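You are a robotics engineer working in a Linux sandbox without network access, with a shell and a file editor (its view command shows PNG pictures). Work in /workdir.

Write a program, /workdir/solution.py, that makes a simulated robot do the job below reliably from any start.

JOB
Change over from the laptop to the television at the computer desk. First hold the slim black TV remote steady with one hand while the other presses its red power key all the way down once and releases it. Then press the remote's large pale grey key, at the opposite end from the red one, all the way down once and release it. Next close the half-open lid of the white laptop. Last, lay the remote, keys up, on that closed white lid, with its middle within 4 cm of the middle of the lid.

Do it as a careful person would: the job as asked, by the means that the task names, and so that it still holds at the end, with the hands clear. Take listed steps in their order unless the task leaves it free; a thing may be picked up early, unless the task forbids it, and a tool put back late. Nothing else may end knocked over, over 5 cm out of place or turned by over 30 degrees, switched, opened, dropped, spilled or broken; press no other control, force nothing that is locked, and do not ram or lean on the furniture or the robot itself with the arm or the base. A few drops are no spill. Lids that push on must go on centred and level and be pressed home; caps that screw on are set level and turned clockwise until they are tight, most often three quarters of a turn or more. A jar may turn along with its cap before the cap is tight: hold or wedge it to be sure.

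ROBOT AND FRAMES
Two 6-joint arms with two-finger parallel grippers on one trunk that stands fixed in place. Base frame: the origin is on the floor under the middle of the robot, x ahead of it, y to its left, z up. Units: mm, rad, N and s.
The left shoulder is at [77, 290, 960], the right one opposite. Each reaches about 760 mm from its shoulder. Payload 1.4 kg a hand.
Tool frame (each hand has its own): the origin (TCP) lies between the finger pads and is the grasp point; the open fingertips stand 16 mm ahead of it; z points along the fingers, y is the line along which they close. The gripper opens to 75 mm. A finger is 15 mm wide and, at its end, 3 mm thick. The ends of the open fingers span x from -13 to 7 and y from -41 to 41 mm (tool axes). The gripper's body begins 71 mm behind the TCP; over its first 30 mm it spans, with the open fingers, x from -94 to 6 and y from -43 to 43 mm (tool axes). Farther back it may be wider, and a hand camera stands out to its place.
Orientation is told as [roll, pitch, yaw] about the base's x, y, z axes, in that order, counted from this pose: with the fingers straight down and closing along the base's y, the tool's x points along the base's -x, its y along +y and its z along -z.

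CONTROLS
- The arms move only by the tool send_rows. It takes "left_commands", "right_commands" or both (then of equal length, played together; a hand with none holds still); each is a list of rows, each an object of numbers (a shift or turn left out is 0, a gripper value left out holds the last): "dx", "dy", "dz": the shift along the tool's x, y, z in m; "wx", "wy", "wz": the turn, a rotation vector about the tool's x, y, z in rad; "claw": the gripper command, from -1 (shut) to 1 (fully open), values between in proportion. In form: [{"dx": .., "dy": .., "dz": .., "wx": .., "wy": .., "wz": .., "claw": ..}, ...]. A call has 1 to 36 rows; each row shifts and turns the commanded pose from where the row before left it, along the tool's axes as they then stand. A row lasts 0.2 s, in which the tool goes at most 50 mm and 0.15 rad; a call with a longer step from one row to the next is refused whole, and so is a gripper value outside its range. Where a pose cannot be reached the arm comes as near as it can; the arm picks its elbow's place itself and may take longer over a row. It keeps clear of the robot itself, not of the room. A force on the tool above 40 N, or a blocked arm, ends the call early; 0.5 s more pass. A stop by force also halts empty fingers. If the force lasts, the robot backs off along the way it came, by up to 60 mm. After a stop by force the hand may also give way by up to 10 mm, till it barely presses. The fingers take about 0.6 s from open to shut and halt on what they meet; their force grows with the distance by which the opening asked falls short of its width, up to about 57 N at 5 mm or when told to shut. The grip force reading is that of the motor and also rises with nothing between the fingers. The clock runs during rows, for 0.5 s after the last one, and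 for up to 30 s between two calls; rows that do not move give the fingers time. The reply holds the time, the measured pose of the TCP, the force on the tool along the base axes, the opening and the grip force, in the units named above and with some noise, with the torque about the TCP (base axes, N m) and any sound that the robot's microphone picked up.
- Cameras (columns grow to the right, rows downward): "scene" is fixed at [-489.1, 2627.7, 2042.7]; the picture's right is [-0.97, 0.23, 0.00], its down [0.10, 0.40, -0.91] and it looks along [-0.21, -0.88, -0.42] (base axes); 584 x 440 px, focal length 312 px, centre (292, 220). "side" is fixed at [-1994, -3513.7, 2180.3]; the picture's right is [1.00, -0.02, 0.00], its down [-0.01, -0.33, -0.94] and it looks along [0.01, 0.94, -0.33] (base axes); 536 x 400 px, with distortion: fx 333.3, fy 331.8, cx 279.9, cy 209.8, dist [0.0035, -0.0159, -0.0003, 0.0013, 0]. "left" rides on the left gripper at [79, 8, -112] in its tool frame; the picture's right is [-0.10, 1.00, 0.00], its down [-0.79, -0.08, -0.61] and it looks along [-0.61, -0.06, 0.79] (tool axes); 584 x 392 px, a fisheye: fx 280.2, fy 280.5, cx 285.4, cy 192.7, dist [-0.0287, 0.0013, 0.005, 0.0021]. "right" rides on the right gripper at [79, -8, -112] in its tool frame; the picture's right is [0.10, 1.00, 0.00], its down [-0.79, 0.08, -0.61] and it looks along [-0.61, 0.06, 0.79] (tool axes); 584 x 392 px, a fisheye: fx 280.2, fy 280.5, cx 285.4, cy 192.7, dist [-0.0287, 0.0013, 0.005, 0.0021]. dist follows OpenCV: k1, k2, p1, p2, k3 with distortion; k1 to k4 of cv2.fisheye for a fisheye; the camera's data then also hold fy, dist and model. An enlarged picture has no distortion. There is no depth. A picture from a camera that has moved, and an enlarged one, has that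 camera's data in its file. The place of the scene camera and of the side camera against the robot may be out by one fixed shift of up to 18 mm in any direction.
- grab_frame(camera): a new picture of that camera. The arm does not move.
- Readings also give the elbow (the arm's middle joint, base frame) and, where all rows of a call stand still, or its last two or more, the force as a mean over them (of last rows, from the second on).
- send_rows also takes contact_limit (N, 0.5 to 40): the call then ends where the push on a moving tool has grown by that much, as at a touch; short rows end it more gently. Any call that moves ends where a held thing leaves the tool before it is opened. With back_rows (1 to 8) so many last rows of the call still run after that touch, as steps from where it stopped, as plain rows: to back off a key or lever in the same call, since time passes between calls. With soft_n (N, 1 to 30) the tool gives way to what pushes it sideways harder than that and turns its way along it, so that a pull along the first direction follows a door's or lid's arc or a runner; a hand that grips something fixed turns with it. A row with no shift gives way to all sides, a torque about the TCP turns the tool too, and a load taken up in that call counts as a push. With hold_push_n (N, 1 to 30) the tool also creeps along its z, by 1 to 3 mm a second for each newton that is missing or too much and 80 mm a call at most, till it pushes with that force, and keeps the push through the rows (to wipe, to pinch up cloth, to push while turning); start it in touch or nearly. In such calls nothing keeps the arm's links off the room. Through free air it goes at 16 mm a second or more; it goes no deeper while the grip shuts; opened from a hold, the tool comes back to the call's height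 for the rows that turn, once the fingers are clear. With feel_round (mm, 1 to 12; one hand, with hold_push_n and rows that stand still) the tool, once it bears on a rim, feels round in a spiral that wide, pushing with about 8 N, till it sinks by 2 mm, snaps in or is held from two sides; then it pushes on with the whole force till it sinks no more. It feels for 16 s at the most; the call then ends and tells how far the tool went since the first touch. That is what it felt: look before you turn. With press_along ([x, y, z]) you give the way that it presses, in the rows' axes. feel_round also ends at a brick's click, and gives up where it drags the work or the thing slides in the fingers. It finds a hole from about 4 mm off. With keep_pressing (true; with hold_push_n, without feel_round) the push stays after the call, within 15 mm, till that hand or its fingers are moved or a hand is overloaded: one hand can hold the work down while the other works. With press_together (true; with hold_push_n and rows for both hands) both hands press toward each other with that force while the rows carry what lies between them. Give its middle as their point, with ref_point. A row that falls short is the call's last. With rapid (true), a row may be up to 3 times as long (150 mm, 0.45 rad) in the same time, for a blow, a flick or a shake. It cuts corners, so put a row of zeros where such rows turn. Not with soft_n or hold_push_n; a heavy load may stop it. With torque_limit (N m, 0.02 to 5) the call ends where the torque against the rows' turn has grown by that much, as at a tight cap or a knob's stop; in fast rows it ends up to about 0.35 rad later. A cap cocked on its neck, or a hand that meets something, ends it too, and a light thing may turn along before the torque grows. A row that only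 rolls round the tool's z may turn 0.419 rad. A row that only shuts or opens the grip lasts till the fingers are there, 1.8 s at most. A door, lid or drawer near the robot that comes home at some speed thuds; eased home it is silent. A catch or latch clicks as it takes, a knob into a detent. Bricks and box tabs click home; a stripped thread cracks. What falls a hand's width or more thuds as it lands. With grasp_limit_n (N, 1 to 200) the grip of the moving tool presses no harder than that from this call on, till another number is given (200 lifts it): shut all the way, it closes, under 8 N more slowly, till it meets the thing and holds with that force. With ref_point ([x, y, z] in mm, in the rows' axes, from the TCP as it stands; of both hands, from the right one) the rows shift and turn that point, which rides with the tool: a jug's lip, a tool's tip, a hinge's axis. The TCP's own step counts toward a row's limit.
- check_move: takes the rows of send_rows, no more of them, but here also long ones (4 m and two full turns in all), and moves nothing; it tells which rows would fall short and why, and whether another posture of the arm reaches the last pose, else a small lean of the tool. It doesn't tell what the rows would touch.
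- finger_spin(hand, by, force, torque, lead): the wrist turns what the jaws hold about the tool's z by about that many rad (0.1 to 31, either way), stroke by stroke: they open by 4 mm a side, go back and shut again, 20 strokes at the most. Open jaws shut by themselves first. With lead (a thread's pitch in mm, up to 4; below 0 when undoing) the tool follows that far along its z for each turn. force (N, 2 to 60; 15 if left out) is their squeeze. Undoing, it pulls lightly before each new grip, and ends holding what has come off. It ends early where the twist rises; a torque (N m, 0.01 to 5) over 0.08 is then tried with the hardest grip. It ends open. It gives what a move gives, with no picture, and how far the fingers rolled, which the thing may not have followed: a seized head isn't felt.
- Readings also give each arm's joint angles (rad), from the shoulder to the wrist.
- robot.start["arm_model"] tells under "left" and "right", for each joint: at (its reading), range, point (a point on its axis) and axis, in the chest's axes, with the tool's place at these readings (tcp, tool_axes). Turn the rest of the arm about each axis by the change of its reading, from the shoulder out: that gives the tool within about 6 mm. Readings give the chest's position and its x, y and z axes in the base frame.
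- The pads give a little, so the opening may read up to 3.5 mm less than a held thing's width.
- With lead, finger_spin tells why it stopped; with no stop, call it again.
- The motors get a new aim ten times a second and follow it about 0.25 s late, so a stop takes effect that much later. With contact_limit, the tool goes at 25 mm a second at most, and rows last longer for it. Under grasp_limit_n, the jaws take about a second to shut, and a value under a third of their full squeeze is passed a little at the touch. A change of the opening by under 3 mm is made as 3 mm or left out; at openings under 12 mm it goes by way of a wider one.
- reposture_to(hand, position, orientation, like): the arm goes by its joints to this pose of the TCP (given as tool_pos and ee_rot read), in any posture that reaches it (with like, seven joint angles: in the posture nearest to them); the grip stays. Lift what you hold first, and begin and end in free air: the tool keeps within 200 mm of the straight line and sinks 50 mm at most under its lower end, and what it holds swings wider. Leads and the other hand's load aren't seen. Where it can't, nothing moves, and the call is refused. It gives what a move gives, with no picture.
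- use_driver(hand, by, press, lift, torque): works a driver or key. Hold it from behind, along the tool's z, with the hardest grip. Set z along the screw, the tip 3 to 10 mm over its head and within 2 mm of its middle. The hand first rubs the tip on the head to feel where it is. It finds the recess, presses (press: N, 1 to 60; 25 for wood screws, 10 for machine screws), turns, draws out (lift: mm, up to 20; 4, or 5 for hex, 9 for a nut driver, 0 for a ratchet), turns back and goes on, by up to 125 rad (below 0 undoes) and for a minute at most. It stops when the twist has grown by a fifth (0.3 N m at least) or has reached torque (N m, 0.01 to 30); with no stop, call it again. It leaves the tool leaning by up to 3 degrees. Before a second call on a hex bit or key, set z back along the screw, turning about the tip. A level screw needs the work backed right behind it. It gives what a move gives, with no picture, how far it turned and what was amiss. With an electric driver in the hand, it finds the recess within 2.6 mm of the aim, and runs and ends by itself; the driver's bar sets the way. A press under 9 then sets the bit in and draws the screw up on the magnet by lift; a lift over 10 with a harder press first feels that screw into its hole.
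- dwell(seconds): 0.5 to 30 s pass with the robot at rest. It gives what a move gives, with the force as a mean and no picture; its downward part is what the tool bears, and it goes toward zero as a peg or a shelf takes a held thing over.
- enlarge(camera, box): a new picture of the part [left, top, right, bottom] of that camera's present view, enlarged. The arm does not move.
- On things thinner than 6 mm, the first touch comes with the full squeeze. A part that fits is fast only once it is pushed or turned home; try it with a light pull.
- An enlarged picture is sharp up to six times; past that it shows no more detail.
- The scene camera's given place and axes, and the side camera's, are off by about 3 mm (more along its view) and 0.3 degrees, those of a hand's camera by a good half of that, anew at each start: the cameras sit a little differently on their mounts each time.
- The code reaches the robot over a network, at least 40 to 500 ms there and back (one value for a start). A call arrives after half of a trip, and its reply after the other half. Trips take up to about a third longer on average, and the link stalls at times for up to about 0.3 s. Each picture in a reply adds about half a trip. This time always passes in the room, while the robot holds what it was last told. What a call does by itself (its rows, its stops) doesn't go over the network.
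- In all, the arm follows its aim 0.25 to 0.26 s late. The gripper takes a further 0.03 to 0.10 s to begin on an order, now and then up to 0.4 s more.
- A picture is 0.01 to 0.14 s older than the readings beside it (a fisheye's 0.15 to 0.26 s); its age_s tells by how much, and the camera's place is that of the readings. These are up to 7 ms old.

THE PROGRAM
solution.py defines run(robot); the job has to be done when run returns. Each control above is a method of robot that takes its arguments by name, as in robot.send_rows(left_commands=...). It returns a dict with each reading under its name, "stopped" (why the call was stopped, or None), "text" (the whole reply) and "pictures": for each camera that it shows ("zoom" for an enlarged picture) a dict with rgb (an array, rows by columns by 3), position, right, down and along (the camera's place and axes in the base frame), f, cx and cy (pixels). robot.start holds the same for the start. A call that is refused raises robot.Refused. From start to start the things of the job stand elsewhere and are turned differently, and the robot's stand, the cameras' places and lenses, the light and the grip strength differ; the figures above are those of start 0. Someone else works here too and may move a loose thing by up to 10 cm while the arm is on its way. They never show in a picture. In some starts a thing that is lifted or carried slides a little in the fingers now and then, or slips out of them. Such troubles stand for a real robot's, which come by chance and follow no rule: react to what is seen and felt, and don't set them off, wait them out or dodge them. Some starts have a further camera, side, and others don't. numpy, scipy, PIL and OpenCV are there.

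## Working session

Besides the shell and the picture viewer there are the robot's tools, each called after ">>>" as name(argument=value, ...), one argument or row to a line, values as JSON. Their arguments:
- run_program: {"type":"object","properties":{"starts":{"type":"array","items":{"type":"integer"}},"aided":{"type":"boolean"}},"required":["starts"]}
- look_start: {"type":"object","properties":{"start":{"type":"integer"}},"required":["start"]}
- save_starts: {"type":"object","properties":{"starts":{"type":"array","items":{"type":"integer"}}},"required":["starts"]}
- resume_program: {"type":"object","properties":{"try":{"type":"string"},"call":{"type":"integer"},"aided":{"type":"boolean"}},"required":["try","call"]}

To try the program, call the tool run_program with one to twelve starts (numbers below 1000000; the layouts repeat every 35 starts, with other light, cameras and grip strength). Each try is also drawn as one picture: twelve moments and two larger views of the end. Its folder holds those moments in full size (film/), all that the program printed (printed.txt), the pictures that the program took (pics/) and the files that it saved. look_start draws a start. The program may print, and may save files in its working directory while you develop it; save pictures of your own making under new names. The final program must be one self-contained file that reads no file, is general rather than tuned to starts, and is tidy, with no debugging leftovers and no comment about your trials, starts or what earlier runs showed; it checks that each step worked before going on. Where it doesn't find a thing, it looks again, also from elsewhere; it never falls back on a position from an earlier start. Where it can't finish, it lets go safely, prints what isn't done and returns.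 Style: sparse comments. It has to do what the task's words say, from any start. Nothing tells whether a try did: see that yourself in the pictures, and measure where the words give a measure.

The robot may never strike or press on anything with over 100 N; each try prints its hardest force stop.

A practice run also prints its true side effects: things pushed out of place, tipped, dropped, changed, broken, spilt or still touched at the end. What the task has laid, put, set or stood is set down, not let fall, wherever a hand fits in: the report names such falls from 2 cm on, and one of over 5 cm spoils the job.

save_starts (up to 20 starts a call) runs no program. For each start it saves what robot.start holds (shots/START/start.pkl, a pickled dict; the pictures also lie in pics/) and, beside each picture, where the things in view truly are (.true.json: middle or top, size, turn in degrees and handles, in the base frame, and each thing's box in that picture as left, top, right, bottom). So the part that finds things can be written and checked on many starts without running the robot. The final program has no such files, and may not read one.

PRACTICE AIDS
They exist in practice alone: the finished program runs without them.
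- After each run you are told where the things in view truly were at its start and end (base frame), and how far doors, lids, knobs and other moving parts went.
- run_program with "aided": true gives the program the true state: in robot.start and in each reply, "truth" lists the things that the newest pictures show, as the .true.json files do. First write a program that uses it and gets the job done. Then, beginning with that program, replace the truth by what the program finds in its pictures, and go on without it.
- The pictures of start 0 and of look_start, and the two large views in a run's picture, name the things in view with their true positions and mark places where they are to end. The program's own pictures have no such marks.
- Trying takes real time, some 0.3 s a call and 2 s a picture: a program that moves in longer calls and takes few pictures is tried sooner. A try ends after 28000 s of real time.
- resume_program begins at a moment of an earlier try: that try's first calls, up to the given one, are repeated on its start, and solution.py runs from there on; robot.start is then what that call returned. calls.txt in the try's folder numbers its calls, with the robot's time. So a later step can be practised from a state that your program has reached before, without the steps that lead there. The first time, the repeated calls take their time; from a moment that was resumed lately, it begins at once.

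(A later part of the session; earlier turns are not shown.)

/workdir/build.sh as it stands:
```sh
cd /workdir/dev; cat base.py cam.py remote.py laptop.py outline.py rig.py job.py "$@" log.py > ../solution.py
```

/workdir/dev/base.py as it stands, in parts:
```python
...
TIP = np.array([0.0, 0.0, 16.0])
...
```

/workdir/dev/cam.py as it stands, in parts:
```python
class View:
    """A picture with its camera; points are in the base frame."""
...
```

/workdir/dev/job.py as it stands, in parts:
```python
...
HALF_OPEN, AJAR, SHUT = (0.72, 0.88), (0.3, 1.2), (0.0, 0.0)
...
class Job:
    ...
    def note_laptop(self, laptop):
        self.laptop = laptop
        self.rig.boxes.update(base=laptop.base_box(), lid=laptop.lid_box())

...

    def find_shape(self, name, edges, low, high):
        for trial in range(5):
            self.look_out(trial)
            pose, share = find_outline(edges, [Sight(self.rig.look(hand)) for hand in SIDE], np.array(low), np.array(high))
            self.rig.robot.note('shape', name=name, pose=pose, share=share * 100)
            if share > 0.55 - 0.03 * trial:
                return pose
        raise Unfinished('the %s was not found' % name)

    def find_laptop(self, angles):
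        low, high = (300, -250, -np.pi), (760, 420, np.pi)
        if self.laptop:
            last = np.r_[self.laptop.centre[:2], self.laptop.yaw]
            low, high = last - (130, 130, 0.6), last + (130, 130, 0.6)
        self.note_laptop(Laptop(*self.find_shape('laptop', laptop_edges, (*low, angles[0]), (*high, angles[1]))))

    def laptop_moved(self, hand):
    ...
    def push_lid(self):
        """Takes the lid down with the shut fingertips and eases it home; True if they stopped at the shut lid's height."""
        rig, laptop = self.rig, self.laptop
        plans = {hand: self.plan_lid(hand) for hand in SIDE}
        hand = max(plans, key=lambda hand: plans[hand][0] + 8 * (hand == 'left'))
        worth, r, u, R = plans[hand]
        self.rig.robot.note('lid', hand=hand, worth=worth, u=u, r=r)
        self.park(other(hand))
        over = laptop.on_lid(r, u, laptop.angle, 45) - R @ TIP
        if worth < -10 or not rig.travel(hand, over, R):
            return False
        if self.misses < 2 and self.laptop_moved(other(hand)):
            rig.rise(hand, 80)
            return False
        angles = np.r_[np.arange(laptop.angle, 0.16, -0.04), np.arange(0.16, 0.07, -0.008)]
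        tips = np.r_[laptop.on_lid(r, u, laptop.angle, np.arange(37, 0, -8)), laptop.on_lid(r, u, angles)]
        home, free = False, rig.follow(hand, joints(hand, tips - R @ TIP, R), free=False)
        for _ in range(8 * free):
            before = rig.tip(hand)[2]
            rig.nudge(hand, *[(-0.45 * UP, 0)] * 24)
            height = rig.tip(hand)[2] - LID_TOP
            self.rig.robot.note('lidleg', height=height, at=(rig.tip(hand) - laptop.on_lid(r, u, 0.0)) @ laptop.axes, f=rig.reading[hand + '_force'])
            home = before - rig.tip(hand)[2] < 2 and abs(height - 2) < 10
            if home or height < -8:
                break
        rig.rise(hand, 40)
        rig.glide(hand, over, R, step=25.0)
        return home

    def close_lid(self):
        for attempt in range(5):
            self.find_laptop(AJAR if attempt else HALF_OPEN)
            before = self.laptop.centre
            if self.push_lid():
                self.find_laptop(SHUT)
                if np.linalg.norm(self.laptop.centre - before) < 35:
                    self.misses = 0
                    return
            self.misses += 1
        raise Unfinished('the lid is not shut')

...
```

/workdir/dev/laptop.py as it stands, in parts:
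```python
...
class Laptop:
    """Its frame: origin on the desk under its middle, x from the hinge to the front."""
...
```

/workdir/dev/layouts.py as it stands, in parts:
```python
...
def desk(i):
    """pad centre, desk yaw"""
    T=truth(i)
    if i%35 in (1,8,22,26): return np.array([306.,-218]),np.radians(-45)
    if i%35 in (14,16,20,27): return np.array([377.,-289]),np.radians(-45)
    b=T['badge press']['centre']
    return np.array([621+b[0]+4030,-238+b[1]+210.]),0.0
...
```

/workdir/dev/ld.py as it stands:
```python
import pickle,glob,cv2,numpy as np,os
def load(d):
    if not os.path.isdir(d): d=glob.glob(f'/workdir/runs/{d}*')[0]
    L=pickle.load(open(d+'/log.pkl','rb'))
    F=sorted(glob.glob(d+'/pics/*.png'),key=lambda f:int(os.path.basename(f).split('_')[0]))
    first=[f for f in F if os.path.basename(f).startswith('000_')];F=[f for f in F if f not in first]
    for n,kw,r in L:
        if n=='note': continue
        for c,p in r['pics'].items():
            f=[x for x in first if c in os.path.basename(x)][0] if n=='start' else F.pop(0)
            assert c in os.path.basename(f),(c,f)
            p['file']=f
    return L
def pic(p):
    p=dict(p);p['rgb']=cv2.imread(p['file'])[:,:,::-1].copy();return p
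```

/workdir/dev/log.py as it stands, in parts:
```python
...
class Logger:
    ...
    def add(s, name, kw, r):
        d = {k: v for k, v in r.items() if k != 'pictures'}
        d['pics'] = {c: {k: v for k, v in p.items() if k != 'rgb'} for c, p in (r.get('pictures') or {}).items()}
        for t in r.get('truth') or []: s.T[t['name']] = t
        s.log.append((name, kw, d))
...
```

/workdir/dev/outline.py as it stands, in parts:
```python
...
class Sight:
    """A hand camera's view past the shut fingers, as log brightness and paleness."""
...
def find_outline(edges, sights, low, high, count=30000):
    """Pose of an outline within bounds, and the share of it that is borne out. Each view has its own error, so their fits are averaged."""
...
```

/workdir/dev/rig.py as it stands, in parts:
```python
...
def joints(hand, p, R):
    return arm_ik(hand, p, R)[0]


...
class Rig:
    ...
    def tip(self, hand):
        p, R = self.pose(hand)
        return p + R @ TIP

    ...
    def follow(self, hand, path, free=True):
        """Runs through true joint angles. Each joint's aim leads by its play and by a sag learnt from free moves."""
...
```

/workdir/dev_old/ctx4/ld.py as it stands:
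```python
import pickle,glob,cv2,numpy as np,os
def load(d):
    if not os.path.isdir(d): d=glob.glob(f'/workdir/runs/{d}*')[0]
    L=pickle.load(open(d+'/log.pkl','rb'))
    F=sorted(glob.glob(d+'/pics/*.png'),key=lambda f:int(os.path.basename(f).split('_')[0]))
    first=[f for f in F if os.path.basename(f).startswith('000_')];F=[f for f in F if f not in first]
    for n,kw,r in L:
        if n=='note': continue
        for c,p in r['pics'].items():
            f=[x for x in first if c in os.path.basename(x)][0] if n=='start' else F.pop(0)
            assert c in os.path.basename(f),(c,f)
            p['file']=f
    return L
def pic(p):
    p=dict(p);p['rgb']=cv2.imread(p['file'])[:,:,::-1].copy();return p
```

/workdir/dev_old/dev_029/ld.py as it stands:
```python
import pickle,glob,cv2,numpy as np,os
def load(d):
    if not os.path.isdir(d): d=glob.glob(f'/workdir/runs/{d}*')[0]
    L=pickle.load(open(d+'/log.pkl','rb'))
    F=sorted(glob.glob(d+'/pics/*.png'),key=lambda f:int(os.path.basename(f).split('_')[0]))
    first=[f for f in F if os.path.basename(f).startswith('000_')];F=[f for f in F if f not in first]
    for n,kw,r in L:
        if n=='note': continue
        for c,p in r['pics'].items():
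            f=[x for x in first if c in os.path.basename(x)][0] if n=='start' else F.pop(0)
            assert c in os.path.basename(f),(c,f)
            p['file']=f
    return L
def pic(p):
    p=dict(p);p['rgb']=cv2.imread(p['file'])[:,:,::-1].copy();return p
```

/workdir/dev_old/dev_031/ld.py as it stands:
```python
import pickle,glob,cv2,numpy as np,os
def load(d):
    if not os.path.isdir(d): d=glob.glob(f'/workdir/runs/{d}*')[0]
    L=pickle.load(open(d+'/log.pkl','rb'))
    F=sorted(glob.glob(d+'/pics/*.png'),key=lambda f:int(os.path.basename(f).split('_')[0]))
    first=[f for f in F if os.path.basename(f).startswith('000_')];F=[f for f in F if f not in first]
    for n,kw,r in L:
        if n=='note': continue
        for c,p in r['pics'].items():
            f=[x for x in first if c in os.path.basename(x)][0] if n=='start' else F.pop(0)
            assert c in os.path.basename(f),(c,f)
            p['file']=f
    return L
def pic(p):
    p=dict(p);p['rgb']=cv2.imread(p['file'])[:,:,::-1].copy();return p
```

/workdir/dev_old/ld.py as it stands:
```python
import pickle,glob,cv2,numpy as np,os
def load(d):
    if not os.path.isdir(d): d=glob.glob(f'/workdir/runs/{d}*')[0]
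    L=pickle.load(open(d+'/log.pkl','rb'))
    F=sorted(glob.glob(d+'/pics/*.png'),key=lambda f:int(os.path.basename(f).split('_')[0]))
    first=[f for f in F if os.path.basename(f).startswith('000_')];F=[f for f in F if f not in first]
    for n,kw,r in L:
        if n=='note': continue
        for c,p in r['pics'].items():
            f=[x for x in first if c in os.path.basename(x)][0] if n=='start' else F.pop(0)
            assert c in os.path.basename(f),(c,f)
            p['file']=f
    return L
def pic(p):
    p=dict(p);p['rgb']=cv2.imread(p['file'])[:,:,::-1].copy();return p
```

```bash
cd /workdir && python3 - <<'E'
p='/workdir/dev/job.py';s=open(p).read()
s=s.replace('''    def find_shape(self, name, edges, low, high):
        for trial in range(5):
''','''    def find_shape(self, name, edges, low, high, first_trial=0):
        for trial in range(first_trial, 5):
''')
s=s.replace('''    def find_laptop(self, angles):
        low, high = (300, -250, -np.pi), (760, 420, np.pi)
        if self.laptop:
            last = np.r_[self.laptop.centre[:2], self.laptop.yaw]
            low, high = last - (130, 130, 0.6), last + (130, 130, 0.6)
        self.note_laptop(Laptop(*self.find_shape('laptop', laptop_edges, (*low, angles[0]), (*high, angles[1]))))
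''','''    def find_laptop(self, angles, afresh=False):
        """Searches round its last place or, afresh and from elsewhere, the whole desk. An open lid is never taken for low."""
        low, high = (300, -250, -np.pi), (760, 420, np.pi)
        if self.laptop and not afresh:
            last = np.r_[self.laptop.centre[:2], self.laptop.yaw]
            low, high = last - (130, 130, 0.6), last + (130, 130, 0.6)
        x, y, yaw, angle = self.find_shape('laptop', laptop_edges, (*low, angles[0]), (*high, angles[1]), int(afresh))
        self.note_laptop(Laptop(x, y, yaw, angle and max(angle, HALF_OPEN[0])))
''')
s=s.replace("self.find_laptop(AJAR if attempt else HALF_OPEN)","self.find_laptop(AJAR if attempt else HALF_OPEN, afresh=attempt > 0)")
s=s.replace('''        home, free = False, rig.follow(hand, joints(hand, tips - R @ TIP, R), free=False)
''','''        home, stalls, free = False, 0, rig.follow(hand, joints(hand, tips - R @ TIP, R), free=False)
''')
s=s.replace('''            home = before - rig.tip(hand)[2] < 2 and abs(height - 2) < 10
            if home or height < -8:
''','''            stalls = stalls + 1 if before - rig.tip(hand)[2] < 2 else 0
            home = stalls and abs(height - 2) < 10
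            if home or stalls > 2 or height < -8:
''')
open(p,'w').write(s)
E
python3 dev/rep.py 031 | cut -c1-220; cat dev/mock.py | head -100; cat dev/mockall.sh
```

```text
031_start100 Pr10 Pl01 ? key35@8/378 (1 0 -3) x1 key47@8/394 (2 -1 -3) x1 lidl mv4/91% [115 thud] off409 layr off2 | m45 b53 l42 a31 
031_start101 Pr10 Pl01 ? key36@8/424 (-1 -3 -4) x1 key31@8/407 (1 -1 -5) x1 lidl mv6/73% off356 layr off2 | m40 b51 l27 a34 
031_start102 Pr10 Pl01 ? key32@8/371 (-1 -0 -4) x1 key47@8/400 (1 1 -6) x1 lidl mv6/88% off359 layl off1 | m45 b78 l34 a26 
031_start103 Pr10 ? Pr10 Pl01 ? key33@8/383 (-0 0 -3) x1 key47@8/361 (1 -1 -3) x1 lidl mv5/62% lidl mv44/67% lidl lidl lidl | m36 b71 l14 a24 Not done: close the lid, lay the remote on the lid (the lid is not shut).
031_start104 Pr10 Pl01 ? key31@7/340 (0 -1 -3) x1 key40@8/386 (2 -2 -4) x1 lidl mv7/89% [117 thud] off311 layl off6 | m44 b55 l25 a28 
031_start108 mat60% Pr10 Pr10 Pl01 ? key28@17/513 (-0 1 -2) x1 key45@8/462 (-0 -2 -2) x1 lidr mv12/77% off271 layr ? ? ? ? off20 | m38 b73 l21 a29 
031_start117 ? ? ? Pr10 Pr10 Pr10 Pl01 ? key42@27/548 (0 1 -4) x1 key35@8/500 (0 -1 -3) x1 lidl mv4/85% [158 thud] off295 layr ? [179 STOP stopped in row 3 (right hand): the held ] off296 layl ? ? ? ? ? ? off2 | m15 b82 
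031_start126 Pr10 Pl01 ? ? ? Pr10 Pl01 ? key30@8/441 (1 1 -5) x1 key47@8/386 (-0 -0 -6) x1 lidl mv8/75% off305 layr off7 | m21 b77 l19 a19 
031_start95 Pr10 Pl01 ? key32@8/382 (-1 -0 -4) x1 key47@8/410 (2 -2 -5) x1 lidl mv3/66% [119 thud] off388 layr ? off4 | m41 b62 l25 a32 
031_start96 ? ? ? Pr10 Pr10 Pl01 ? key35@8/209 (-1 0 -1) x1 ? key47@8/315 (-1 1 -1) x1 lidl mv5/68% ? off369 layl off7 | m15 b58 l70 a34 
031_start98 laptop61% Pr10 [36 STOP stopped in row 5 (right hand): the held ] Pr10 Pl01 ? key36@8/387 (0 0 0) x1 key47@8/374 (1 -1 -0) x1 lidl mv5/60% off371 layl ? ? ? off2 | m34 b38 l34 a37 
031_start99 mat61% Pr10 Pl01 ? key31@8/348 (-0 0 -2) x1 key30@8/391 (0 0 -2) x1 lidl mv6/74% off323 layl off5 | m73 b93 l9 a30 50l:lid9(row34/37,b28) 51l:lid9(row0/4,b28) 
"""Kinematic stand-in for the robot with faked perception, to test the planning."""
import pickle,sys,time,os,traceback
for _f in ('base','cam','remote','laptop','outline','rig','job','layouts'): exec(open(f'/workdir/dev/{_f}.py').read())
np.set_printoptions(precision=1,suppress=True,linewidth=200)
class Mock:
    class Refused(Exception): pass
    def __init__(s,i,seed=None):
        s.start=pickle.load(open(f'/workdir/shots/{i}/start.pkl','rb'));s.T=truth(i);c,a=desk(i)
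        s.T['grey mouse pad']=dict(name='grey mouse pad',centre=list(c)+[741],yaw=np.degrees(a)-3)
        s.aim={h:[np.array(s.start[h+'_tool_pos']),rpy_matrix(s.start[h+'_ee_rot'])] for h in SIDE}
        s.q={h:joints(h,*s.aim[h]) for h in SIDE};s.gap={h:75. for h in SIDE}
        r=s.T['tv remote'];s.rem=[np.r_[r['centre'][:2],760.],turned(np.radians(r['yaw']-90))];s.held=None
        l=s.T['white laptop'];f=np.array(l['centre'])-s.T['white laptop lid']['pivot'];s.lap=Laptop(*l['centre'][:2],math.atan2(f[1],f[0]),0.78)
        s.obst={'mouse':(np.r_[to_base(i,[9,-62]),760],turned(a),np.array([30,50,18])),'bottle':(np.r_[to_base(i,[117,46]),874],turned(a),np.array([36,36,132]))}
        s.g=seed and np.random.default_rng(seed+i);s.i=i;s.shoves=0;s.shove(1)
        s.n=0;s.notes=[];s.down={};s.presses=[];s.low={};s.rows=0
    def shove(s,chance):
        if not s.g or s.shoves>2 or s.g.uniform()>chance or s.lap.covers(s.rem[0]): return
        c,a=desk(s.i);s.shoves+=1
        for _ in range(500):
            d=s.g.uniform(-100,100,2);o=s.rem[0]+np.r_[d,0];b=o+np.stack(grid(np.linspace(-73,73,9),(-19.,19.),[-9.]),-1)@s.rem[1].T
            if 45<np.linalg.norm(d)<100 and min(box_distance(b,x).min() for x in list(s.obst.values())+[s.lap.base_box()])>15 and (np.abs((b-np.r_[c,0])@turned(a-.052))[:,:2]<MAT_HALF+5).all(): s.rem[0]=o;return
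    def truths(s):
        s.T['white laptop lid']['now']=np.degrees(s.lap.angle);return list(s.T.values())
    def note(s,tag,**kw): s.notes.append((tag,kw))
    def rep(s,text=''):
        r=dict(s.start);r['text']=text;r['stopped']=None
        for h in SIDE:
            p,R=arm_fk(h,s.q[h]);r[h+'_tool_pos']=list(p);r[h+'_ee_rot']=list(Rotation.from_matrix(R@DOWN).as_euler('xyz'));r[h+'_finger_gap']=s.gap[h]
        return r
    def send_rows(s,**kw):
        s.n+=1;text=''
        if s.n==getattr(s,'pending',0) and not s.held: s.shove(.5)
        for h in SIDE:
            rows=kw.get(h+'_commands') or [];assert len(rows)<=36
            for w in rows:
                s.rows+=1
                d=np.array([w.get(k,0) for k in('dx','dy','dz')])*1000;a=np.array([w.get(k,0) for k in('wx','wy','wz')])
                assert np.linalg.norm(d)<=50 and np.linalg.norm(a)<=.15
                A=s.aim[h];A[0]=A[0]+A[1]@d;A[1]=A[1]@rot(a);q=joints(h,*A)
                s.q[h]=q-np.clip(q-s.q[h],-PLAY,PLAY);p,R=arm_fk(h,s.q[h]);tip=p+R@TIP
                fl=LID_TOP if s.lap.covers(tip) else MAT_TOP
                if s.held and s.held[0]==h: z=(p+R@s.held[1])[2];up=(775 if s.lap.covers(s.rem[0]) else 760)-z
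                elif s.gap[h]<5 and (np.abs((tip-s.rem[0])@s.rem[1])[:2]<(80,25)).all(): up=761-tip[2]
                else: up=fl-tip[2]
                if up>0:
                    P,B=arm_fk(h,s.q[h]+1e-5*np.eye(6));J=(P+B@TIP-tip)[:,2]/1e-5;g=J/STIFFNESS
                    s.q[h]=s.q[h]+g*up/(g@J);p,R=arm_fk(h,s.q[h]);tip=p+R@TIP
                if 'claw' in w:
                    s.gap[h]=(w['claw']+1)*37.5;l=(tip-s.rem[0])@s.rem[1]
                    if s.gap[h]<38 and abs(l[0])<70 and abs(l[1])<12 and l[2]<-3: s.gap[h]=37;s.held=h,R.T@(s.rem[0]-p),R.T@s.rem[1]
                    elif s.held and s.held[0]==h: s.held=None;s.rem=[np.r_[s.rem[0][:2],775. if s.lap.covers(s.rem[0]) else 760.],turned(heading(s.rem[1]))];s.pending=s.n+3
                if s.held and s.held[0]==h:
                    s.rem=[p+R@s.held[1],R@s.held[2]];s.rem[0][2]=max(s.rem[0][2],760)
                for nm,k in(('red',RED_KEY),('grey',GREY_KEY)):
                    l=(tip-s.rem[0])@s.rem[1]-k;dn=s.gap[h]<5 and abs(l[0])<8+20*s.down.get((h,nm),0) and abs(l[1])<9+20*s.down.get((h,nm),0) and l[2]<0
                    if dn!=s.down.get((h,nm),False): text+='heard: click\n'*int(dn);s.down[h,nm]=dn;s.presses+=[(nm,h[0],bool(s.held))]*int(dn)
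                l=(tip-s.lap.centre)@s.lap.axes-HINGE
                if s.gap[h]<5 and abs(l[1])<156 and 20<np.hypot(l[0],l[2])<200 and l[0]>0: s.lap.angle=min(s.lap.angle,max(0,math.atan2(l[2]-4,l[0])))
                C,r,m=arm_balls(h,p,R,s.gap[h]);C2,r2,_=arm_balls(other(h),*arm_fk(other(h),s.q[other(h)]),s.gap[other(h)])
                D={n:(box_distance(C,b)-r).min() for n,b in s.obst.items()};D['arm']=(cdist(C,C2)-r[:,None]-r2).min();D['joint']=m*100;D['wall']=min((box_distance(C[:-k],b)-r[:-k]).min() for b,k in BODY)
                D['lid']=(box_distance(C,s.lap.lid_box())-r)[4:].min() if s.lap.angle>.05 else 99
                if s.held: D['rem']=min(box_distance(s.rem[0]+REMOTE_BALLS@s.rem[1].T,b).min() for b in s.obst.values())-10
                for n in D:
                    if D[n]<min(0,s.low.get(n,0)-3) and 'v' in os.environ.get('V',''): print('  ',n,round(D[n]),'call',s.n,h,p,np.degrees(s.q[h]),[f.name for f in traceback.extract_stack()][2:-1])
                    s.low[n]=min(s.low.get(n,999),round(D[n]))
        return s.rep(text)
    def grab_frame(s,camera): return dict(pictures={camera:s.start['pictures'][camera]})
def _spot(self,hand,near,reach=85.):
    m=self.rig.robot;p,R=self.rig.pose(hand);o,A=m.rem;m.looks=getattr(m,'looks',0)+1
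    if np.linalg.norm(near-o)>130: return None
    v=self.rig.lens[hand].moved(p,R)
    if self.rig.gap(hand)>5:
        uv=v.project(o+np.r_[SMALL_KEYS,[RED_KEY,GREY_KEY]]@A.T);ok=(uv[:,1]>8)&(uv[:,1]<260)
        if ok[:21].sum()<9 or not ok[21:].any(): return None
    elif past_fingers(v.project(o+SMALL_KEYS@A.T)).mean()<.45: return None
    return v,o.copy(),A.copy()
Job.spot_remote=_spot
Job.scan_for_remote=lambda self,hand:self.see_remote(hand,self.rig.robot.rem[0])
def _shape(self,name,edges,low,high):
    self.look_out();m=self.rig.robot;p=m.T['grey mouse pad'];m.cur=m;global CUR;CUR=m
    return np.r_[p['centre'][:2],np.radians(p['yaw'])] if name=='mat' else np.r_[m.lap.centre[:2],m.lap.yaw,np.clip(m.lap.angle,low[3],high[3])]
Job.find_shape=_shape;Job.laptop_moved=lambda *a:False
mouse_box=lambda *a:(CUR.obst['mouse'][0],CUR.obst['mouse'][1],np.array([38.,52,20]))
if __name__=='__main__':
    seed=int(sys.argv[1]) or None
    for i in (map(int,sys.argv[2:]) if sys.argv[2:] else range(35)):
        m=Mock(i,seed);t=time.time();run(m)
        N=lambda tag:[k for n,k in m.notes if n==tag]
        print(i,'off',round(np.linalg.norm((m.rem[0]-m.lap.centre)[:2])),''.join('%s/%s%d '%(p[0][0],p[1],p[2]) for p in m.presses),'plan',' '.join('%d%s%d%d'%(k['score'],k['plan'][0][0],bool(k['plan'][2]),k['plan'][3]) if k['plan'] else 'NONE' for k in N('plan')),'pr',*['%d@%d/%d'%(k['room'],round(k['tilt']),k['reach']) for k in N('press')],
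          'lid',[(k['hand'][0],round(k['worth'])) for k in N('lid')],'lay',[((k['hand'] or '-')[0],round(max(k['worth'],-999)),k['short']) for k in N('lay')],' '.join('%s%d'%(k[0],v) for k,v in m.low.items()),m.n,m.looks,'%.0fs'%(time.time()-t),flush=True)
cd /workdir; timeout 1500 python3 dev/mock.py $1 $(seq 0 2 34) > tmp/m0.txt 2>&1 & cd /workdir; timeout 1500 python3 dev/mock.py $1 $(seq 1 2 34) > tmp/m1.txt 2>&1; wait; cat tmp/m0.txt tmp/m1.txt > tmp/mall.txt
```

```bash
cd /workdir && python3 - <<'E'
import sys,glob,os
exec(open('/workdir/dev/ld.py').read())
import numpy as np
for d in sorted(glob.glob('/workdir/runs/03[01]_start*')):
    try: L=load(d)
    except Exception as e: print(d,e);continue
    print(d[-12:], ' '.join('%.0f'%r['height'] for n,k,r in L if n=='note' and k=='lidleg'))
E
```

```text
030_start121 8 1 -0
/030_start81 11 2 -4 -5
/030_start83 11 1 1
/030_start85 14 6 -4 -6
/030_start87 14 1 -4 -4
/030_start88 14 2 -6 -6
/030_start89 6 -2 -2
/030_start90 16 3 -3 -3
/030_start91 11 -1 -2
/030_start92 14 3 1 0
/030_start93 2 -3 -4
/030_start94 7 -2 -2
031_start100 12 2 -4 -4
031_start101 14 5 -4 -5
031_start102 10 0 -4 -5
031_start103 30 30 29 27 27 26 25 24 19 15 9 4 -1 -6 -11 18 13 9 4 -0 -6 -12 19 13 8 3 -1 -6 -14
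031_start104 10 1 -5 -6
031_start108 15 5 4
031_start117 11 3 3
031_start126 8 -3 -5
/031_start95 3 -5 -5
/031_start96 7 -0 -1
/031_start98 9 -3 -5
/031_start99 5 -5 -7
```

```bash
cd /workdir && sed -i 's/^def _shape(self,name,edges,low,high):/def _shape(self,name,edges,low,high,first=0):/' dev/mock.py && cat > tmp/shutchk.py <<'E'
exec(open('/workdir/tmp/lapshow.py').read().split("if __name__")[0])
D=pickle.load(open('/workdir/tmp/lapset.pkl','rb'))
def mk(d):
    v=View.__new__(View);v.__dict__.update(d);return v
seen=set();part=int(sys.argv[1]);n=0
for d in D:
    key=d['run'].split('start')[1],d['true'][3],d['k']>2
    if key in seen: continue
    seen.add(key);n+=1
    if n%2!=part: continue
    S=[Sight(mk(v)) for v in d['views']];t=d['true']
    c=np.r_[t[:3],0];sp=np.array([130,130,.6,0])
    pose,share=find_outline(laptop_edges,S,c-sp,c+sp,8000)
    c=np.r_[pose[:3],.8];sp=np.array([30,30,3.2,.15])
    pose2,share2=find_outline(laptop_edges,S,c-sp,c+sp,8000)
    print('%s/%d true %.2f err %.0f shut %.0f open %.0f'%(d['run'],d['k'],t[3],np.linalg.norm((pose-t)[:2]),share*100,share2*100))
E
export OMP_NUM_THREADS=1; (python3 tmp/shutchk.py 0 > tmp/a0.txt & python3 tmp/shutchk.py 1 > tmp/a1.txt; wait); cat tmp/a0.txt tmp/a1.txt | grep "true 0.00" | awk '{print $5,$7,$9}' | tr '\n' ';'; echo;echo;  cat tmp/a0.txt tmp/a1.txt | grep -v "true 0.00" | awk '{print $5,$7,$9}' | tr '\n' ';'
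```

```text
4 81 71;12 88 69;6 86 73;8 89 65;3 85 67;18 88 65;12 88 60;13 88 68;15 89 71;9 82 74;7 86 71;17 89 71;7 87 50;13 87 68;11 89 64;5 85 66;23 87 63;13 84 62;22 85 56;13 88 62;4 87 51;2 88 62;3 87 64;5 89 59;5 82 53;21 88 63;3 83 66;11 88 61;9 88 68;14 87 65;7 89 58;13 86 63;9 87 61;14 88 70;25 88 67;21 90 65;5 89 61;4 84 56;16 88 61;17 88 61;6 83 72;12 87 65;3 86 75;6 89 65;4 88 68;17 88 63;12 88 61;11 88 68;18 88 69;9 82 74;6 88 71;18 88 69;6 88 54;14 87 73;13 89 65;6 86 66;20 87 62;9 84 63;20 85 56;10 88 64;5 87 50;2 88 61;5 87 65;4 89 60;7 81 56;21 89 62;5 84 67;11 88 54;10 88 64;11 87 62;7 89 57;13 86 63;13 87 58;12 88 69;25 87 66;25 90 64;4 88 56;5 84 55;12 89 63;18 88 60;

11 79 84;9 76 83;9 89 72;5 55 93;5 74 91;3 87 75;8 60 93;10 76 82;10 78 83;3 74 79;9 84 77;4 76 90;7 63 86;6 54 93;7 81 82;9 84 78;5 77 76;13 74 77;7 53 93;7 55 92;10 88 69;11 49 93;3 77 91;4 81 69;5 88 68;5 75 81;7 60 93;5 67 87;5 76 91;6 79 76;11 51 93;10 79 75;11 74 88;2 65 85;15 79 89;9 78 80;9 79 82;7 63 85;15 53 93;6 51 93;8 54 93;5 60 88;6 74 81;7 82 77;7 78 81;8 88 68;10 87 67;11 79 86;11 81 79;12 80 70;10 81 75;
```

```bash
cd /workdir && python3 - <<'E'
p='/workdir/dev/job.py';s=open(p).read()
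s=s.replace("home = stalls and abs(height - 2) < 10","home = stalls > 0 and abs(height) < 11").replace("stalls > 2 or height < -8","stalls > 2 or height < -11")
open(p,'w').write(s)
E
bash build.sh && python3 -m py_compile solution.py && export OMP_NUM_THREADS=1 && time (python3 dev/mock.py 0 33 19 & python3 dev/mock.py 0 28 9; wait)
```

```text
33 off 3 r/r1 g/r0  plan 87r10 99l01 pr 33@8/334 45@8/365 lid [('l', 33)] lay [('l', 56, 0)] m47 b68 a31 j4 w94 l18 r22 102 34 11s
28 off 4 r/r1 g/r0  plan 89r10 99l01 pr 30@8/391 32@8/394 lid [('l', 33)] lay [('l', 56, 0)] m48 b49 a32 j11 w105 l17 r79 100 32 12s
9 off 3 r/l1 g/r0  plan 68l10 77r01 pr 36@18/587 35@8/500 lid [('l', 31)] lay [('l', 40, 0)] m91 b159 a37 j3 w131 l18 r33 101 31 10s
19 off 3 r/r1 g/r0  plan 90r10 99l01 pr 36@8/364 30@8/416 lid [('l', 33)] lay [('l', 58, 0)] m44 b68 a36 j10 w109 l19 r75 99 32 14s
real	0m25.919s
user	0m47.268s
sys	0m0.380s
```

>>> run_program(
  starts=[138,124,133,105,114,134,143,120,123,152,158,173],
)

```text
start 138: the program ran to its end; ended at 316 s after 158 calls; force stops 0; side effects: none; picture: runs/032_start138/film.png
truly, at the start (base frame, mm): tv remote middle [480.0, -212.0, 751.0], turned 27.0 degrees; badge press middle [-4080.0, -210.0, 895.0], turned 90.0 degrees; white laptop lid middle [531.0, 101.0, 823.0], turned to 44.7 degrees (shut 0.0, open 110.0); white laptop middle [501.0, 105.0, 745.0], turned -89.0 degrees; earbud case middle [460.0, 390.0, 760.0], turned -70.0 degrees; computer mouse middle [580.0, -300.0, 760.0], turned 0.0 degrees
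truly, at the end (base frame, mm): tv remote middle [496.0, 102.0, 765.0], turned 163.0 degrees; badge press middle [-4080.0, -210.0, 895.0], turned 90.0 degrees; tv remote power key middle [480.0, 49.0, 775.0], slid to -0.0 (shut 0.0, open 2.0); tv remote source key middle [512.0, 155.0, 775.0], slid to -0.0 (shut 0.0, open 2.0); white laptop lid middle [502.0, 100.0, 754.0], turned to -0.0 degrees (shut 0.0, open 110.0); white laptop middle [501.0, 105.0, 745.0], turned -89.0 degrees; earbud case middle [460.0, 390.0, 760.0], turned -70.0 degrees; cracker middle [514.0, 400.0, 765.0], turned -74.0 degrees; cracker middle [514.0, 400.0, 757.0], turned -76.0 degrees; cracker middle [514.0, 400.0, 748.0], turned -78.0 degrees; cracker tray middle [513.0, 405.0, 752.0], turned -78.0 degrees; black bottle cap middle [688.0, -192.0, 981.0], turned 0.0 degrees; cracker middle [489.0, 517.0, 754.0], turned -78.0 degrees; computer mouse middle [580.0, -300.0, 760.0], turned 0.0 degrees
truly, parts that move: white laptop lid turns from 0 (shut) to 110 (open) degrees: 44.7 at the start, -0 to 44.7 on the way, -0 at the end; tv remote power key slides from 0 (shut) to 2 (open) mm: -0 at the start, -0 to 2 on the way, -0 at the end; tv remote source key slides from 0 (shut) to 2 (open) mm: -0 at the start, -0 to 2 on the way, -0 at the end

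start 124: the program ran to its end; ended at 280 s after 155 calls; force stops 0; side effects: none; picture: runs/032_start124/film.png
truly, at the start (base frame, mm): tv remote middle [399.0, -95.0, 751.0], turned 88.0 degrees; badge press middle [-4130.0, -160.0, 895.0], turned 90.0 degrees; tv remote power key middle [343.0, -93.0, 760.0], slid to -0.0 (shut 0.0, open 2.0); tv remote source key middle [454.0, -97.0, 760.0], slid to -0.0 (shut 0.0, open 2.0); white laptop lid middle [538.0, 179.0, 823.0], turned to 44.7 degrees (shut 0.0, open 110.0); white laptop middle [508.0, 183.0, 745.0], turned -88.0 degrees; black bottle cap middle [638.0, -142.0, 981.0], turned 0.0 degrees; grey mouse pad middle [521.0, -188.0, 741.0], turned -3.0 degrees; earbud case middle [410.0, 440.0, 760.0], turned -70.0 degrees; computer mouse middle [530.0, -250.0, 760.0], turned 0.0 degrees; cracker middle [464.0, 450.0, 765.0], turned -74.0 degrees; clear sports bottle middle [638.0, -142.0, 856.0], turned 0.0 degrees; cracker middle [464.0, 450.0, 757.0], turned -76.0 degrees; cracker middle [464.0, 450.0, 748.0], turned -78.0 degrees; cracker tray middle [463.0, 455.0, 752.0], turned -78.0 degrees
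truly, at the end (base frame, mm): tv remote middle [508.0, 181.0, 765.0], turned -178.0 degrees; badge press middle [-4130.0, -160.0, 895.0], turned 90.0 degrees; tv remote power key middle [509.0, 125.0, 775.0], slid to -0.0 (shut 0.0, open 2.0); tv remote source key middle [506.0, 236.0, 775.0], slid to -0.0 (shut 0.0, open 2.0); white laptop lid middle [509.0, 178.0, 754.0], turned to -0.0 degrees (shut 0.0, open 110.0); white laptop middle [508.0, 183.0, 745.0], turned -88.0 degrees; earbud case middle [410.0, 440.0, 760.0], turned -70.0 degrees; cracker middle [464.0, 450.0, 765.0], turned -74.0 degrees; cracker middle [464.0, 450.0, 757.0], turned -76.0 degrees; black bottle cap middle [638.0, -142.0, 981.0], turned 0.0 degrees; cracker middle [464.0, 450.0, 748.0], turned -78.0 degrees; cracker tray middle [463.0, 455.0, 752.0], turned -78.0 degrees; computer mouse middle [530.0, -250.0, 760.0], turned 0.0 degrees; grey mouse pad middle [521.0, -188.0, 741.0], turned -3.0 degrees
truly, parts that move: tv remote power key slides from 0 (shut) to 2 (open) mm: -0 at the start, -0 to 2 on the way, -0 at the end; tv remote source key slides from 0 (shut) to 2 (open) mm: -0 at the start, -0 to 2 on the way, -0 at the end; white laptop lid turns from 0 (shut) to 110 (open) degrees: 44.7 at the start, -0 to 44.7 on the way, -0 at the end

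start 133: the program ran to its end; ended at 328 s after 168 calls; force stops 0; side effects: none; picture: runs/032_start133/film.png
truly, at the start (base frame, mm): tv remote middle [502.0, -113.0, 751.0], turned 123.0 degrees; badge press middle [-4080.0, -160.0, 895.0], turned 90.0 degrees; tv remote power key middle [455.0, -144.0, 760.0], slid to -0.0 (shut 0.0, open 2.0); white laptop lid middle [511.0, 150.0, 823.0], turned to 44.7 degrees (shut 0.0, open 110.0); white laptop middle [481.0, 157.0, 745.0], turned -94.0 degrees; earbud case middle [460.0, 440.0, 760.0], turned -70.0 degrees; computer mouse middle [580.0, -250.0, 760.0], turned 0.0 degrees; cracker middle [514.0, 450.0, 765.0], turned -74.0 degrees; cracker middle [514.0, 450.0, 757.0], turned -76.0 degrees
truly, at the end (base frame, mm): tv remote middle [479.0, 154.0, 765.0], turned -157.0 degrees; badge press middle [-4080.0, -160.0, 895.0], turned 90.0 degrees; tv remote power key middle [501.0, 103.0, 775.0], slid to -0.0 (shut 0.0, open 2.0); tv remote source key middle [458.0, 205.0, 775.0], slid to -0.0 (shut 0.0, open 2.0); white laptop lid middle [481.0, 152.0, 754.0], turned to -0.0 degrees (shut 0.0, open 110.0); white laptop middle [481.0, 157.0, 745.0], turned -94.0 degrees; earbud case middle [460.0, 440.0, 760.0], turned -70.0 degrees; cracker middle [514.0, 450.0, 765.0], turned -74.0 degrees; cracker middle [514.0, 450.0, 757.0], turned -76.0 degrees; cracker middle [514.0, 450.0, 748.0], turned -78.0 degrees; cracker tray middle [513.0, 455.0, 752.0], turned -78.0 degrees; black bottle cap middle [688.0, -142.0, 981.0], turned 0.0 degrees; computer mouse middle [580.0, -250.0, 760.0], turned 0.0 degrees
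truly, parts that move: tv remote power key slides from 0 (shut) to 2 (open) mm: -0 at the start, -0 to 2 on the way, -0 at the end; white laptop lid turns from 0 (shut) to 110 (open) degrees: 44.7 at the start, -0 to 44.7 on the way, -0 at the end; tv remote source key slides from 0 (shut) to 2 (open) mm: -0 at the start, -0 to 2 on the way, -0 at the end; monitor power key slides from 0 (shut) to 2 (open) mm: -0 at the start, -0 to -0 on the way, -0 at the end

start 105: the program ran to its end; ended at 342 s after 186 calls; force stops 0; side effects: none; picture: runs/032_start105/film.png
truly, at the start (base frame, mm): tv remote middle [459.0, -150.0, 751.0], turned 53.0 degrees; badge press middle [-4030.0, -210.0, 895.0], turned 90.0 degrees; tv remote power key middle [414.0, -116.0, 760.0], slid to -0.0 (shut 0.0, open 2.0); white laptop lid middle [516.0, 92.0, 823.0], turned to 44.7 degrees (shut 0.0, open 110.0); white laptop middle [485.0, 94.0, 745.0], turned -84.0 degrees
truly, at the end (base frame, mm): tv remote middle [484.0, 94.0, 765.0], turned -47.0 degrees; badge press middle [-4030.0, -210.0, 895.0], turned 90.0 degrees; tv remote power key middle [525.0, 132.0, 775.0], slid to -0.0 (shut 0.0, open 2.0); tv remote source key middle [444.0, 56.0, 775.0], slid to -0.0 (shut 0.0, open 2.0); white laptop lid middle [486.0, 89.0, 754.0], turned to -0.0 degrees (shut 0.0, open 110.0); white laptop middle [485.0, 94.0, 745.0], turned -84.0 degrees; earbud case middle [510.0, 390.0, 760.0], turned -70.0 degrees; cracker middle [564.0, 400.0, 765.0], turned -74.0 degrees; cracker middle [564.0, 400.0, 757.0], turned -76.0 degrees; cracker middle [564.0, 400.0, 748.0], turned -78.0 degrees; cracker tray middle [563.0, 405.0, 752.0], turned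 -78.0 degrees
truly, parts that move: tv remote power key slides from 0 (shut) to 2 (open) mm: -0 at the start, -0 to 2 on the way, -0 at the end; white laptop lid turns from 0 (shut) to 110 (open) degrees: 44.7 at the start, -0 to 44.7 on the way, -0 at the end; tv remote source key slides from 0 (shut) to 2 (open) mm: -0 at the start, -0 to 2 on the way, -0 at the end; monitor power key slides from 0 (shut) to 2 (open) mm: -0 at the start, -0 to -0 on the way, -0 at the end

start 114: the program ran to its end; ended at 344 s after 157 calls; force stops 0; side effects: none; picture: runs/032_start114/film.png
truly, at the start (base frame, mm): tv remote middle [611.0, -117.0, 751.0], turned 36.0 degrees; badge press middle [-3930.0, -60.0, 895.0], turned 90.0 degrees; white laptop lid middle [613.0, 227.0, 823.0], turned to 44.7 degrees (shut 0.0, open 110.0); white laptop middle [612.0, 196.0, 745.0], turned 7.0 degrees
truly, at the end (base frame, mm): tv remote middle [608.0, 195.0, 765.0], turned 12.0 degrees; badge press middle [-3930.0, -60.0, 895.0], turned 90.0 degrees; tv remote power key middle [596.0, 250.0, 775.0], slid to -0.0 (shut 0.0, open 2.0); tv remote source key middle [619.0, 141.0, 775.0], slid to -0.0 (shut 0.0, open 2.0); white laptop lid middle [617.0, 197.0, 754.0], turned to -0.0 degrees (shut 0.0, open 110.0); white laptop middle [612.0, 196.0, 745.0], turned 8.0 degrees
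truly, parts that move: white laptop lid turns from 0 (shut) to 110 (open) degrees: 44.7 at the start, -0 to 44.7 on the way, -0 at the end; tv remote power key slides from 0 (shut) to 2 (open) mm: -0 at the start, -0 to 2 on the way, -0 at the end; tv remote source key slides from 0 (shut) to 2 (open) mm: -0 at the start, -0 to 2 on the way, -0 at the end

start 134: the program ran to its end; ended at 318 s after 156 calls; force stops 0; side effects: none; picture: runs/032_start134/film.png
truly, at the start (base frame, mm): tv remote middle [418.0, -117.0, 751.0], turned 85.0 degrees; badge press middle [-4080.0, -210.0, 895.0], turned 90.0 degrees; tv remote power key middle [362.0, -112.0, 760.0], slid to -0.0 (shut 0.0, open 2.0); tv remote source key middle [473.0, -122.0, 760.0], slid to -0.0 (shut 0.0, open 2.0); white laptop lid middle [512.0, 134.0, 823.0], turned to 44.7 degrees (shut 0.0, open 110.0); white laptop middle [481.0, 134.0, 745.0], turned -81.0 degrees; earbud case middle [460.0, 390.0, 760.0], turned -70.0 degrees; cracker middle [514.0, 400.0, 765.0], turned -74.0 degrees; cracker middle [514.0, 400.0, 757.0], turned -76.0 degrees; cracker middle [514.0, 400.0, 748.0], turned -78.0 degrees; cracker tray middle [513.0, 405.0, 752.0], turned -78.0 degrees; computer mouse middle [580.0, -300.0, 760.0], turned 0.0 degrees
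truly, at the end (base frame, mm): tv remote middle [480.0, 129.0, 765.0], turned 142.0 degrees; badge press middle [-4080.0, -210.0, 895.0], turned 90.0 degrees; tv remote power key middle [445.0, 85.0, 775.0], slid to -0.0 (shut 0.0, open 2.0); tv remote source key middle [514.0, 172.0, 775.0], slid to -0.0 (shut 0.0, open 2.0); white laptop lid middle [482.0, 129.0, 754.0], turned to -0.0 degrees (shut 0.0, open 110.0); white laptop middle [481.0, 134.0, 745.0], turned -81.0 degrees; earbud case middle [460.0, 390.0, 760.0], turned -70.0 degrees; cracker middle [514.0, 400.0, 765.0], turned -74.0 degrees; cracker middle [514.0, 400.0, 757.0], turned -76.0 degrees; cracker middle [514.0, 400.0, 748.0], turned -78.0 degrees; cracker tray middle [513.0, 405.0, 752.0], turned -78.0 degrees; cracker middle [489.0, 517.0, 754.0], turned -78.0 degrees; black bottle cap middle [688.0, -192.0, 981.0], turned 0.0 degrees
truly, parts that move: tv remote power key slides from 0 (shut) to 2 (open) mm: -0 at the start, -0 to 2 on the way, -0 at the end; tv remote source key slides from 0 (shut) to 2 (open) mm: -0 at the start, -0 to 2 on the way, -0 at the end; white laptop lid turns from 0 (shut) to 110 (open) degrees: 44.7 at the start, -0 to 44.7 on the way, -0 at the end

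start 143: the program ran to its end; ended at 308 s after 161 calls; force stops 0; side effects: none; picture: runs/032_start143/film.png
truly, at the start (base frame, mm): tv remote middle [562.0, -156.0, 751.0], turned 102.0 degrees; badge press middle [-3980.0, -210.0, 895.0], turned 90.0 degrees; white laptop lid middle [598.0, 75.0, 823.0], turned to 44.7 degrees (shut 0.0, open 110.0); white laptop middle [579.0, 99.0, 745.0], turned -131.0 degrees; earbud case middle [560.0, 390.0, 760.0], turned -70.0 degrees
truly, at the end (base frame, mm): tv remote middle [565.0, 94.0, 765.0], turned -67.0 degrees; badge press middle [-3980.0, -210.0, 895.0], turned 90.0 degrees; tv remote power key middle [616.0, 116.0, 775.0], slid to -0.0 (shut 0.0, open 2.0); tv remote source key middle [514.0, 73.0, 775.0], slid to -0.0 (shut 0.0, open 2.0); white laptop lid middle [576.0, 95.0, 754.0], turned to -0.0 degrees (shut 0.0, open 110.0); white laptop middle [579.0, 99.0, 745.0], turned -131.0 degrees; earbud case middle [560.0, 390.0, 760.0], turned -70.0 degrees
truly, parts that move: white laptop lid turns from 0 (shut) to 110 (open) degrees: 44.7 at the start, -0 to 44.7 on the way, -0 at the end; tv remote power key slides from 0 (shut) to 2 (open) mm: -0 at the start, -0 to 2 on the way, -0 at the end; tv remote source key slides from 0 (shut) to 2 (open) mm: -0 at the start, -0 to 2 on the way, -0 at the end; monitor power key slides from 0 (shut) to 2 (open) mm: -0 at the start, -0 to -0 on the way, -0 at the end

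start 120: the program ran to its end; ended at 345 s after 164 calls; force stops 0; side effects: none; picture: runs/032_start120/film.png
truly, at the start (base frame, mm): tv remote middle [544.0, -168.0, 751.0], turned 133.0 degrees; badge press middle [-3980.0, -210.0, 895.0], turned 90.0 degrees; white laptop lid middle [507.0, 146.0, 823.0], turned to 44.7 degrees (shut 0.0, open 110.0); white laptop middle [537.0, 142.0, 745.0], turned 91.0 degrees; earbud case middle [560.0, 390.0, 760.0], turned -70.0 degrees
truly, at the end (base frame, mm): tv remote middle [530.0, 136.0, 765.0], turned -55.0 degrees; badge press middle [-3980.0, -210.0, 895.0], turned 90.0 degrees; tv remote power key middle [575.0, 169.0, 775.0], slid to -0.0 (shut 0.0, open 2.0); tv remote source key middle [485.0, 105.0, 775.0], slid to -0.0 (shut 0.0, open 2.0); white laptop lid middle [536.0, 147.0, 754.0], turned to -0.0 degrees (shut 0.0, open 110.0); white laptop middle [537.0, 142.0, 745.0], turned 91.0 degrees; earbud case middle [560.0, 390.0, 760.0], turned -70.0 degrees
truly, parts that move: white laptop lid turns from 0 (shut) to 110 (open) degrees: 44.7 at the start, -0 to 44.7 on the way, -0 at the end; tv remote power key slides from 0 (shut) to 2 (open) mm: -0 at the start, -0 to 2 on the way, -0 at the end; tv remote source key slides from 0 (shut) to 2 (open) mm: -0 at the start, -0 to 2 on the way, -0 at the end

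start 123: the program ran to its end; ended at 327 s after 164 calls; force stops 0; side effects: none; picture: runs/032_start123/film.png
truly, at the start (base frame, mm): tv remote middle [563.0, -187.0, 751.0], turned 94.0 degrees; badge press middle [-3980.0, -210.0, 895.0], turned 90.0 degrees; tv remote power key middle [507.0, -191.0, 760.0], slid to -0.0 (shut 0.0, open 2.0); white laptop lid middle [504.0, 100.0, 823.0], turned to 44.6 degrees (shut 0.0, open 110.0); white laptop middle [534.0, 96.0, 745.0], turned 93.0 degrees; earbud case middle [560.0, 390.0, 760.0], turned -70.0 degrees
truly, at the end (base frame, mm): tv remote middle [535.0, 96.0, 765.0], turned -79.0 degrees; badge press middle [-3980.0, -210.0, 895.0], turned 90.0 degrees; tv remote power key middle [590.0, 107.0, 775.0], slid to -0.0 (shut 0.0, open 2.0); tv remote source key middle [481.0, 85.0, 775.0], slid to -0.0 (shut 0.0, open 2.0); white laptop lid middle [533.0, 101.0, 754.0], turned to -0.0 degrees (shut 0.0, open 110.0); white laptop middle [534.0, 96.0, 745.0], turned 93.0 degrees; earbud case middle [560.0, 390.0, 760.0], turned -70.0 degrees
truly, parts that move: tv remote power key slides from 0 (shut) to 2 (open) mm: -0 at the start, -0 to 2 on the way, -0 at the end; white laptop lid turns from 0 (shut) to 110 (open) degrees: 44.6 at the start, -0 to 44.6 on the way, -0 at the end; tv remote source key slides from 0 (shut) to 2 (open) mm: -0 at the start, -0 to 2 on the way, -0 at the end

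start 152: the program ran to its end; ended at 293 s after 168 calls; force stops 0; side effects: none; picture: runs/032_start152/film.png
truly, at the start (base frame, mm): tv remote middle [620.0, -111.0, 751.0], turned 116.0 degrees; badge press middle [-3930.0, -160.0, 895.0], turned 90.0 degrees; white laptop lid middle [610.0, 159.0, 823.0], turned to 44.7 degrees (shut 0.0, open 110.0); white laptop middle [623.0, 131.0, 745.0], turned 33.0 degrees
truly, at the end (base frame, mm): tv remote middle [623.0, 118.0, 765.0], turned -46.0 degrees; badge press middle [-3930.0, -160.0, 895.0], turned 90.0 degrees; tv remote power key middle [664.0, 156.0, 775.0], slid to -0.0 (shut 0.0, open 2.0); tv remote source key middle [584.0, 80.0, 775.0], slid to -0.0 (shut 0.0, open 2.0); white laptop lid middle [627.0, 134.0, 754.0], turned to -0.0 degrees (shut 0.0, open 110.0); white laptop middle [623.0, 131.0, 745.0], turned 34.0 degrees
truly, parts that move: white laptop lid turns from 0 (shut) to 110 (open) degrees: 44.7 at the start, -0 to 44.7 on the way, -0 at the end; tv remote power key slides from 0 (shut) to 2 (open) mm: -0 at the start, -0 to 2 on the way, -0 at the end; tv remote source key slides from 0 (shut) to 2 (open) mm: -0 at the start, -0 to 2 on the way, -0 at the end

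start 158: the program ran to its end; ended at 350 s after 164 calls; force stops 0; side effects: none; picture: runs/032_start158/film.png
truly, at the start (base frame, mm): tv remote middle [563.0, -187.0, 751.0], turned 94.0 degrees; badge press middle [-3980.0, -210.0, 895.0], turned 90.0 degrees; tv remote power key middle [507.0, -191.0, 760.0], slid to -0.0 (shut 0.0, open 2.0); tv remote source key middle [618.0, -183.0, 760.0], slid to -0.0 (shut 0.0, open 2.0); white laptop lid middle [504.0, 100.0, 823.0], turned to 44.6 degrees (shut 0.0, open 110.0); white laptop middle [534.0, 96.0, 745.0], turned 93.0 degrees
truly, at the end (base frame, mm): tv remote middle [541.0, 101.0, 765.0], turned -66.0 degrees; badge press middle [-3980.0, -210.0, 895.0], turned 90.0 degrees; tv remote power key middle [592.0, 124.0, 775.0], slid to -0.0 (shut 0.0, open 2.0); tv remote source key middle [490.0, 79.0, 775.0], slid to -0.0 (shut 0.0, open 2.0); white laptop lid middle [533.0, 101.0, 754.0], turned to -0.0 degrees (shut 0.0, open 110.0); white laptop middle [534.0, 96.0, 745.0], turned 93.0 degrees; earbud case middle [560.0, 390.0, 760.0], turned -70.0 degrees
truly, parts that move: tv remote power key slides from 0 (shut) to 2 (open) mm: -0 at the start, -0 to 2 on the way, -0 at the end; tv remote source key slides from 0 (shut) to 2 (open) mm: -0 at the start, -0 to 2 on the way, -0 at the end; white laptop lid turns from 0 (shut) to 110 (open) degrees: 44.6 at the start, -0 to 44.6 on the way, -0 at the end; monitor power key slides from 0 (shut) to 2 (open) mm: -0 at the start, -0 to -0 on the way, -0 at the end

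start 173: the program ran to its end; ended at 374 s after 179 calls; force stops 0; side effects: none; picture: runs/032_start173/film.png
truly, at the start (base frame, mm): tv remote middle [480.0, -212.0, 751.0], turned 27.0 degrees; badge press middle [-4080.0, -210.0, 895.0], turned 90.0 degrees; tv remote power key middle [455.0, -162.0, 760.0], slid to -0.0 (shut 0.0, open 2.0); tv remote source key middle [505.0, -261.0, 760.0], slid to -0.0 (shut 0.0, open 2.0); white laptop lid middle [531.0, 101.0, 823.0], turned to 44.7 degrees (shut 0.0, open 110.0); white laptop middle [501.0, 105.0, 745.0], turned -89.0 degrees; earbud case middle [460.0, 390.0, 760.0], turned -70.0 degrees; cracker middle [514.0, 400.0, 765.0], turned -74.0 degrees; cracker middle [514.0, 400.0, 757.0], turned -76.0 degrees; cracker middle [514.0, 400.0, 748.0], turned -78.0 degrees; cracker tray middle [513.0, 405.0, 752.0], turned -78.0 degrees; computer mouse middle [580.0, -300.0, 760.0], turned 0.0 degrees
truly, at the end (base frame, mm): tv remote middle [503.0, 105.0, 765.0], turned -46.0 degrees; badge press middle [-4080.0, -210.0, 895.0], turned 90.0 degrees; tv remote power key middle [543.0, 144.0, 775.0], slid to -0.0 (shut 0.0, open 2.0); tv remote source key middle [463.0, 67.0, 775.0], slid to -0.0 (shut 0.0, open 2.0); white laptop lid middle [502.0, 100.0, 754.0], turned to -0.0 degrees (shut 0.0, open 110.0); white laptop middle [501.0, 105.0, 745.0], turned -89.0 degrees; earbud case middle [460.0, 390.0, 760.0], turned -70.0 degrees; cracker middle [514.0, 400.0, 765.0], turned -74.0 degrees; cracker middle [514.0, 400.0, 757.0], turned -76.0 degrees; cracker middle [514.0, 400.0, 748.0], turned -78.0 degrees; cracker tray middle [513.0, 405.0, 752.0], turned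 -78.0 degrees; black bottle cap middle [688.0, -192.0, 981.0], turned 0.0 degrees; cracker middle [489.0, 517.0, 754.0], turned -78.0 degrees; computer mouse middle [580.0, -300.0, 760.0], turned 0.0 degrees
truly, parts that move: tv remote power key slides from 0 (shut) to 2 (open) mm: -0 at the start, -0 to 2 on the way, -0 at the end; tv remote source key slides from 0 (shut) to 2 (open) mm: -0 at the start, -0 to 2 on the way, -0 at the end; white laptop lid turns from 0 (shut) to 110 (open) degrees: 44.7 at the start, -0 to 44.7 on the way, -0 at the end
```

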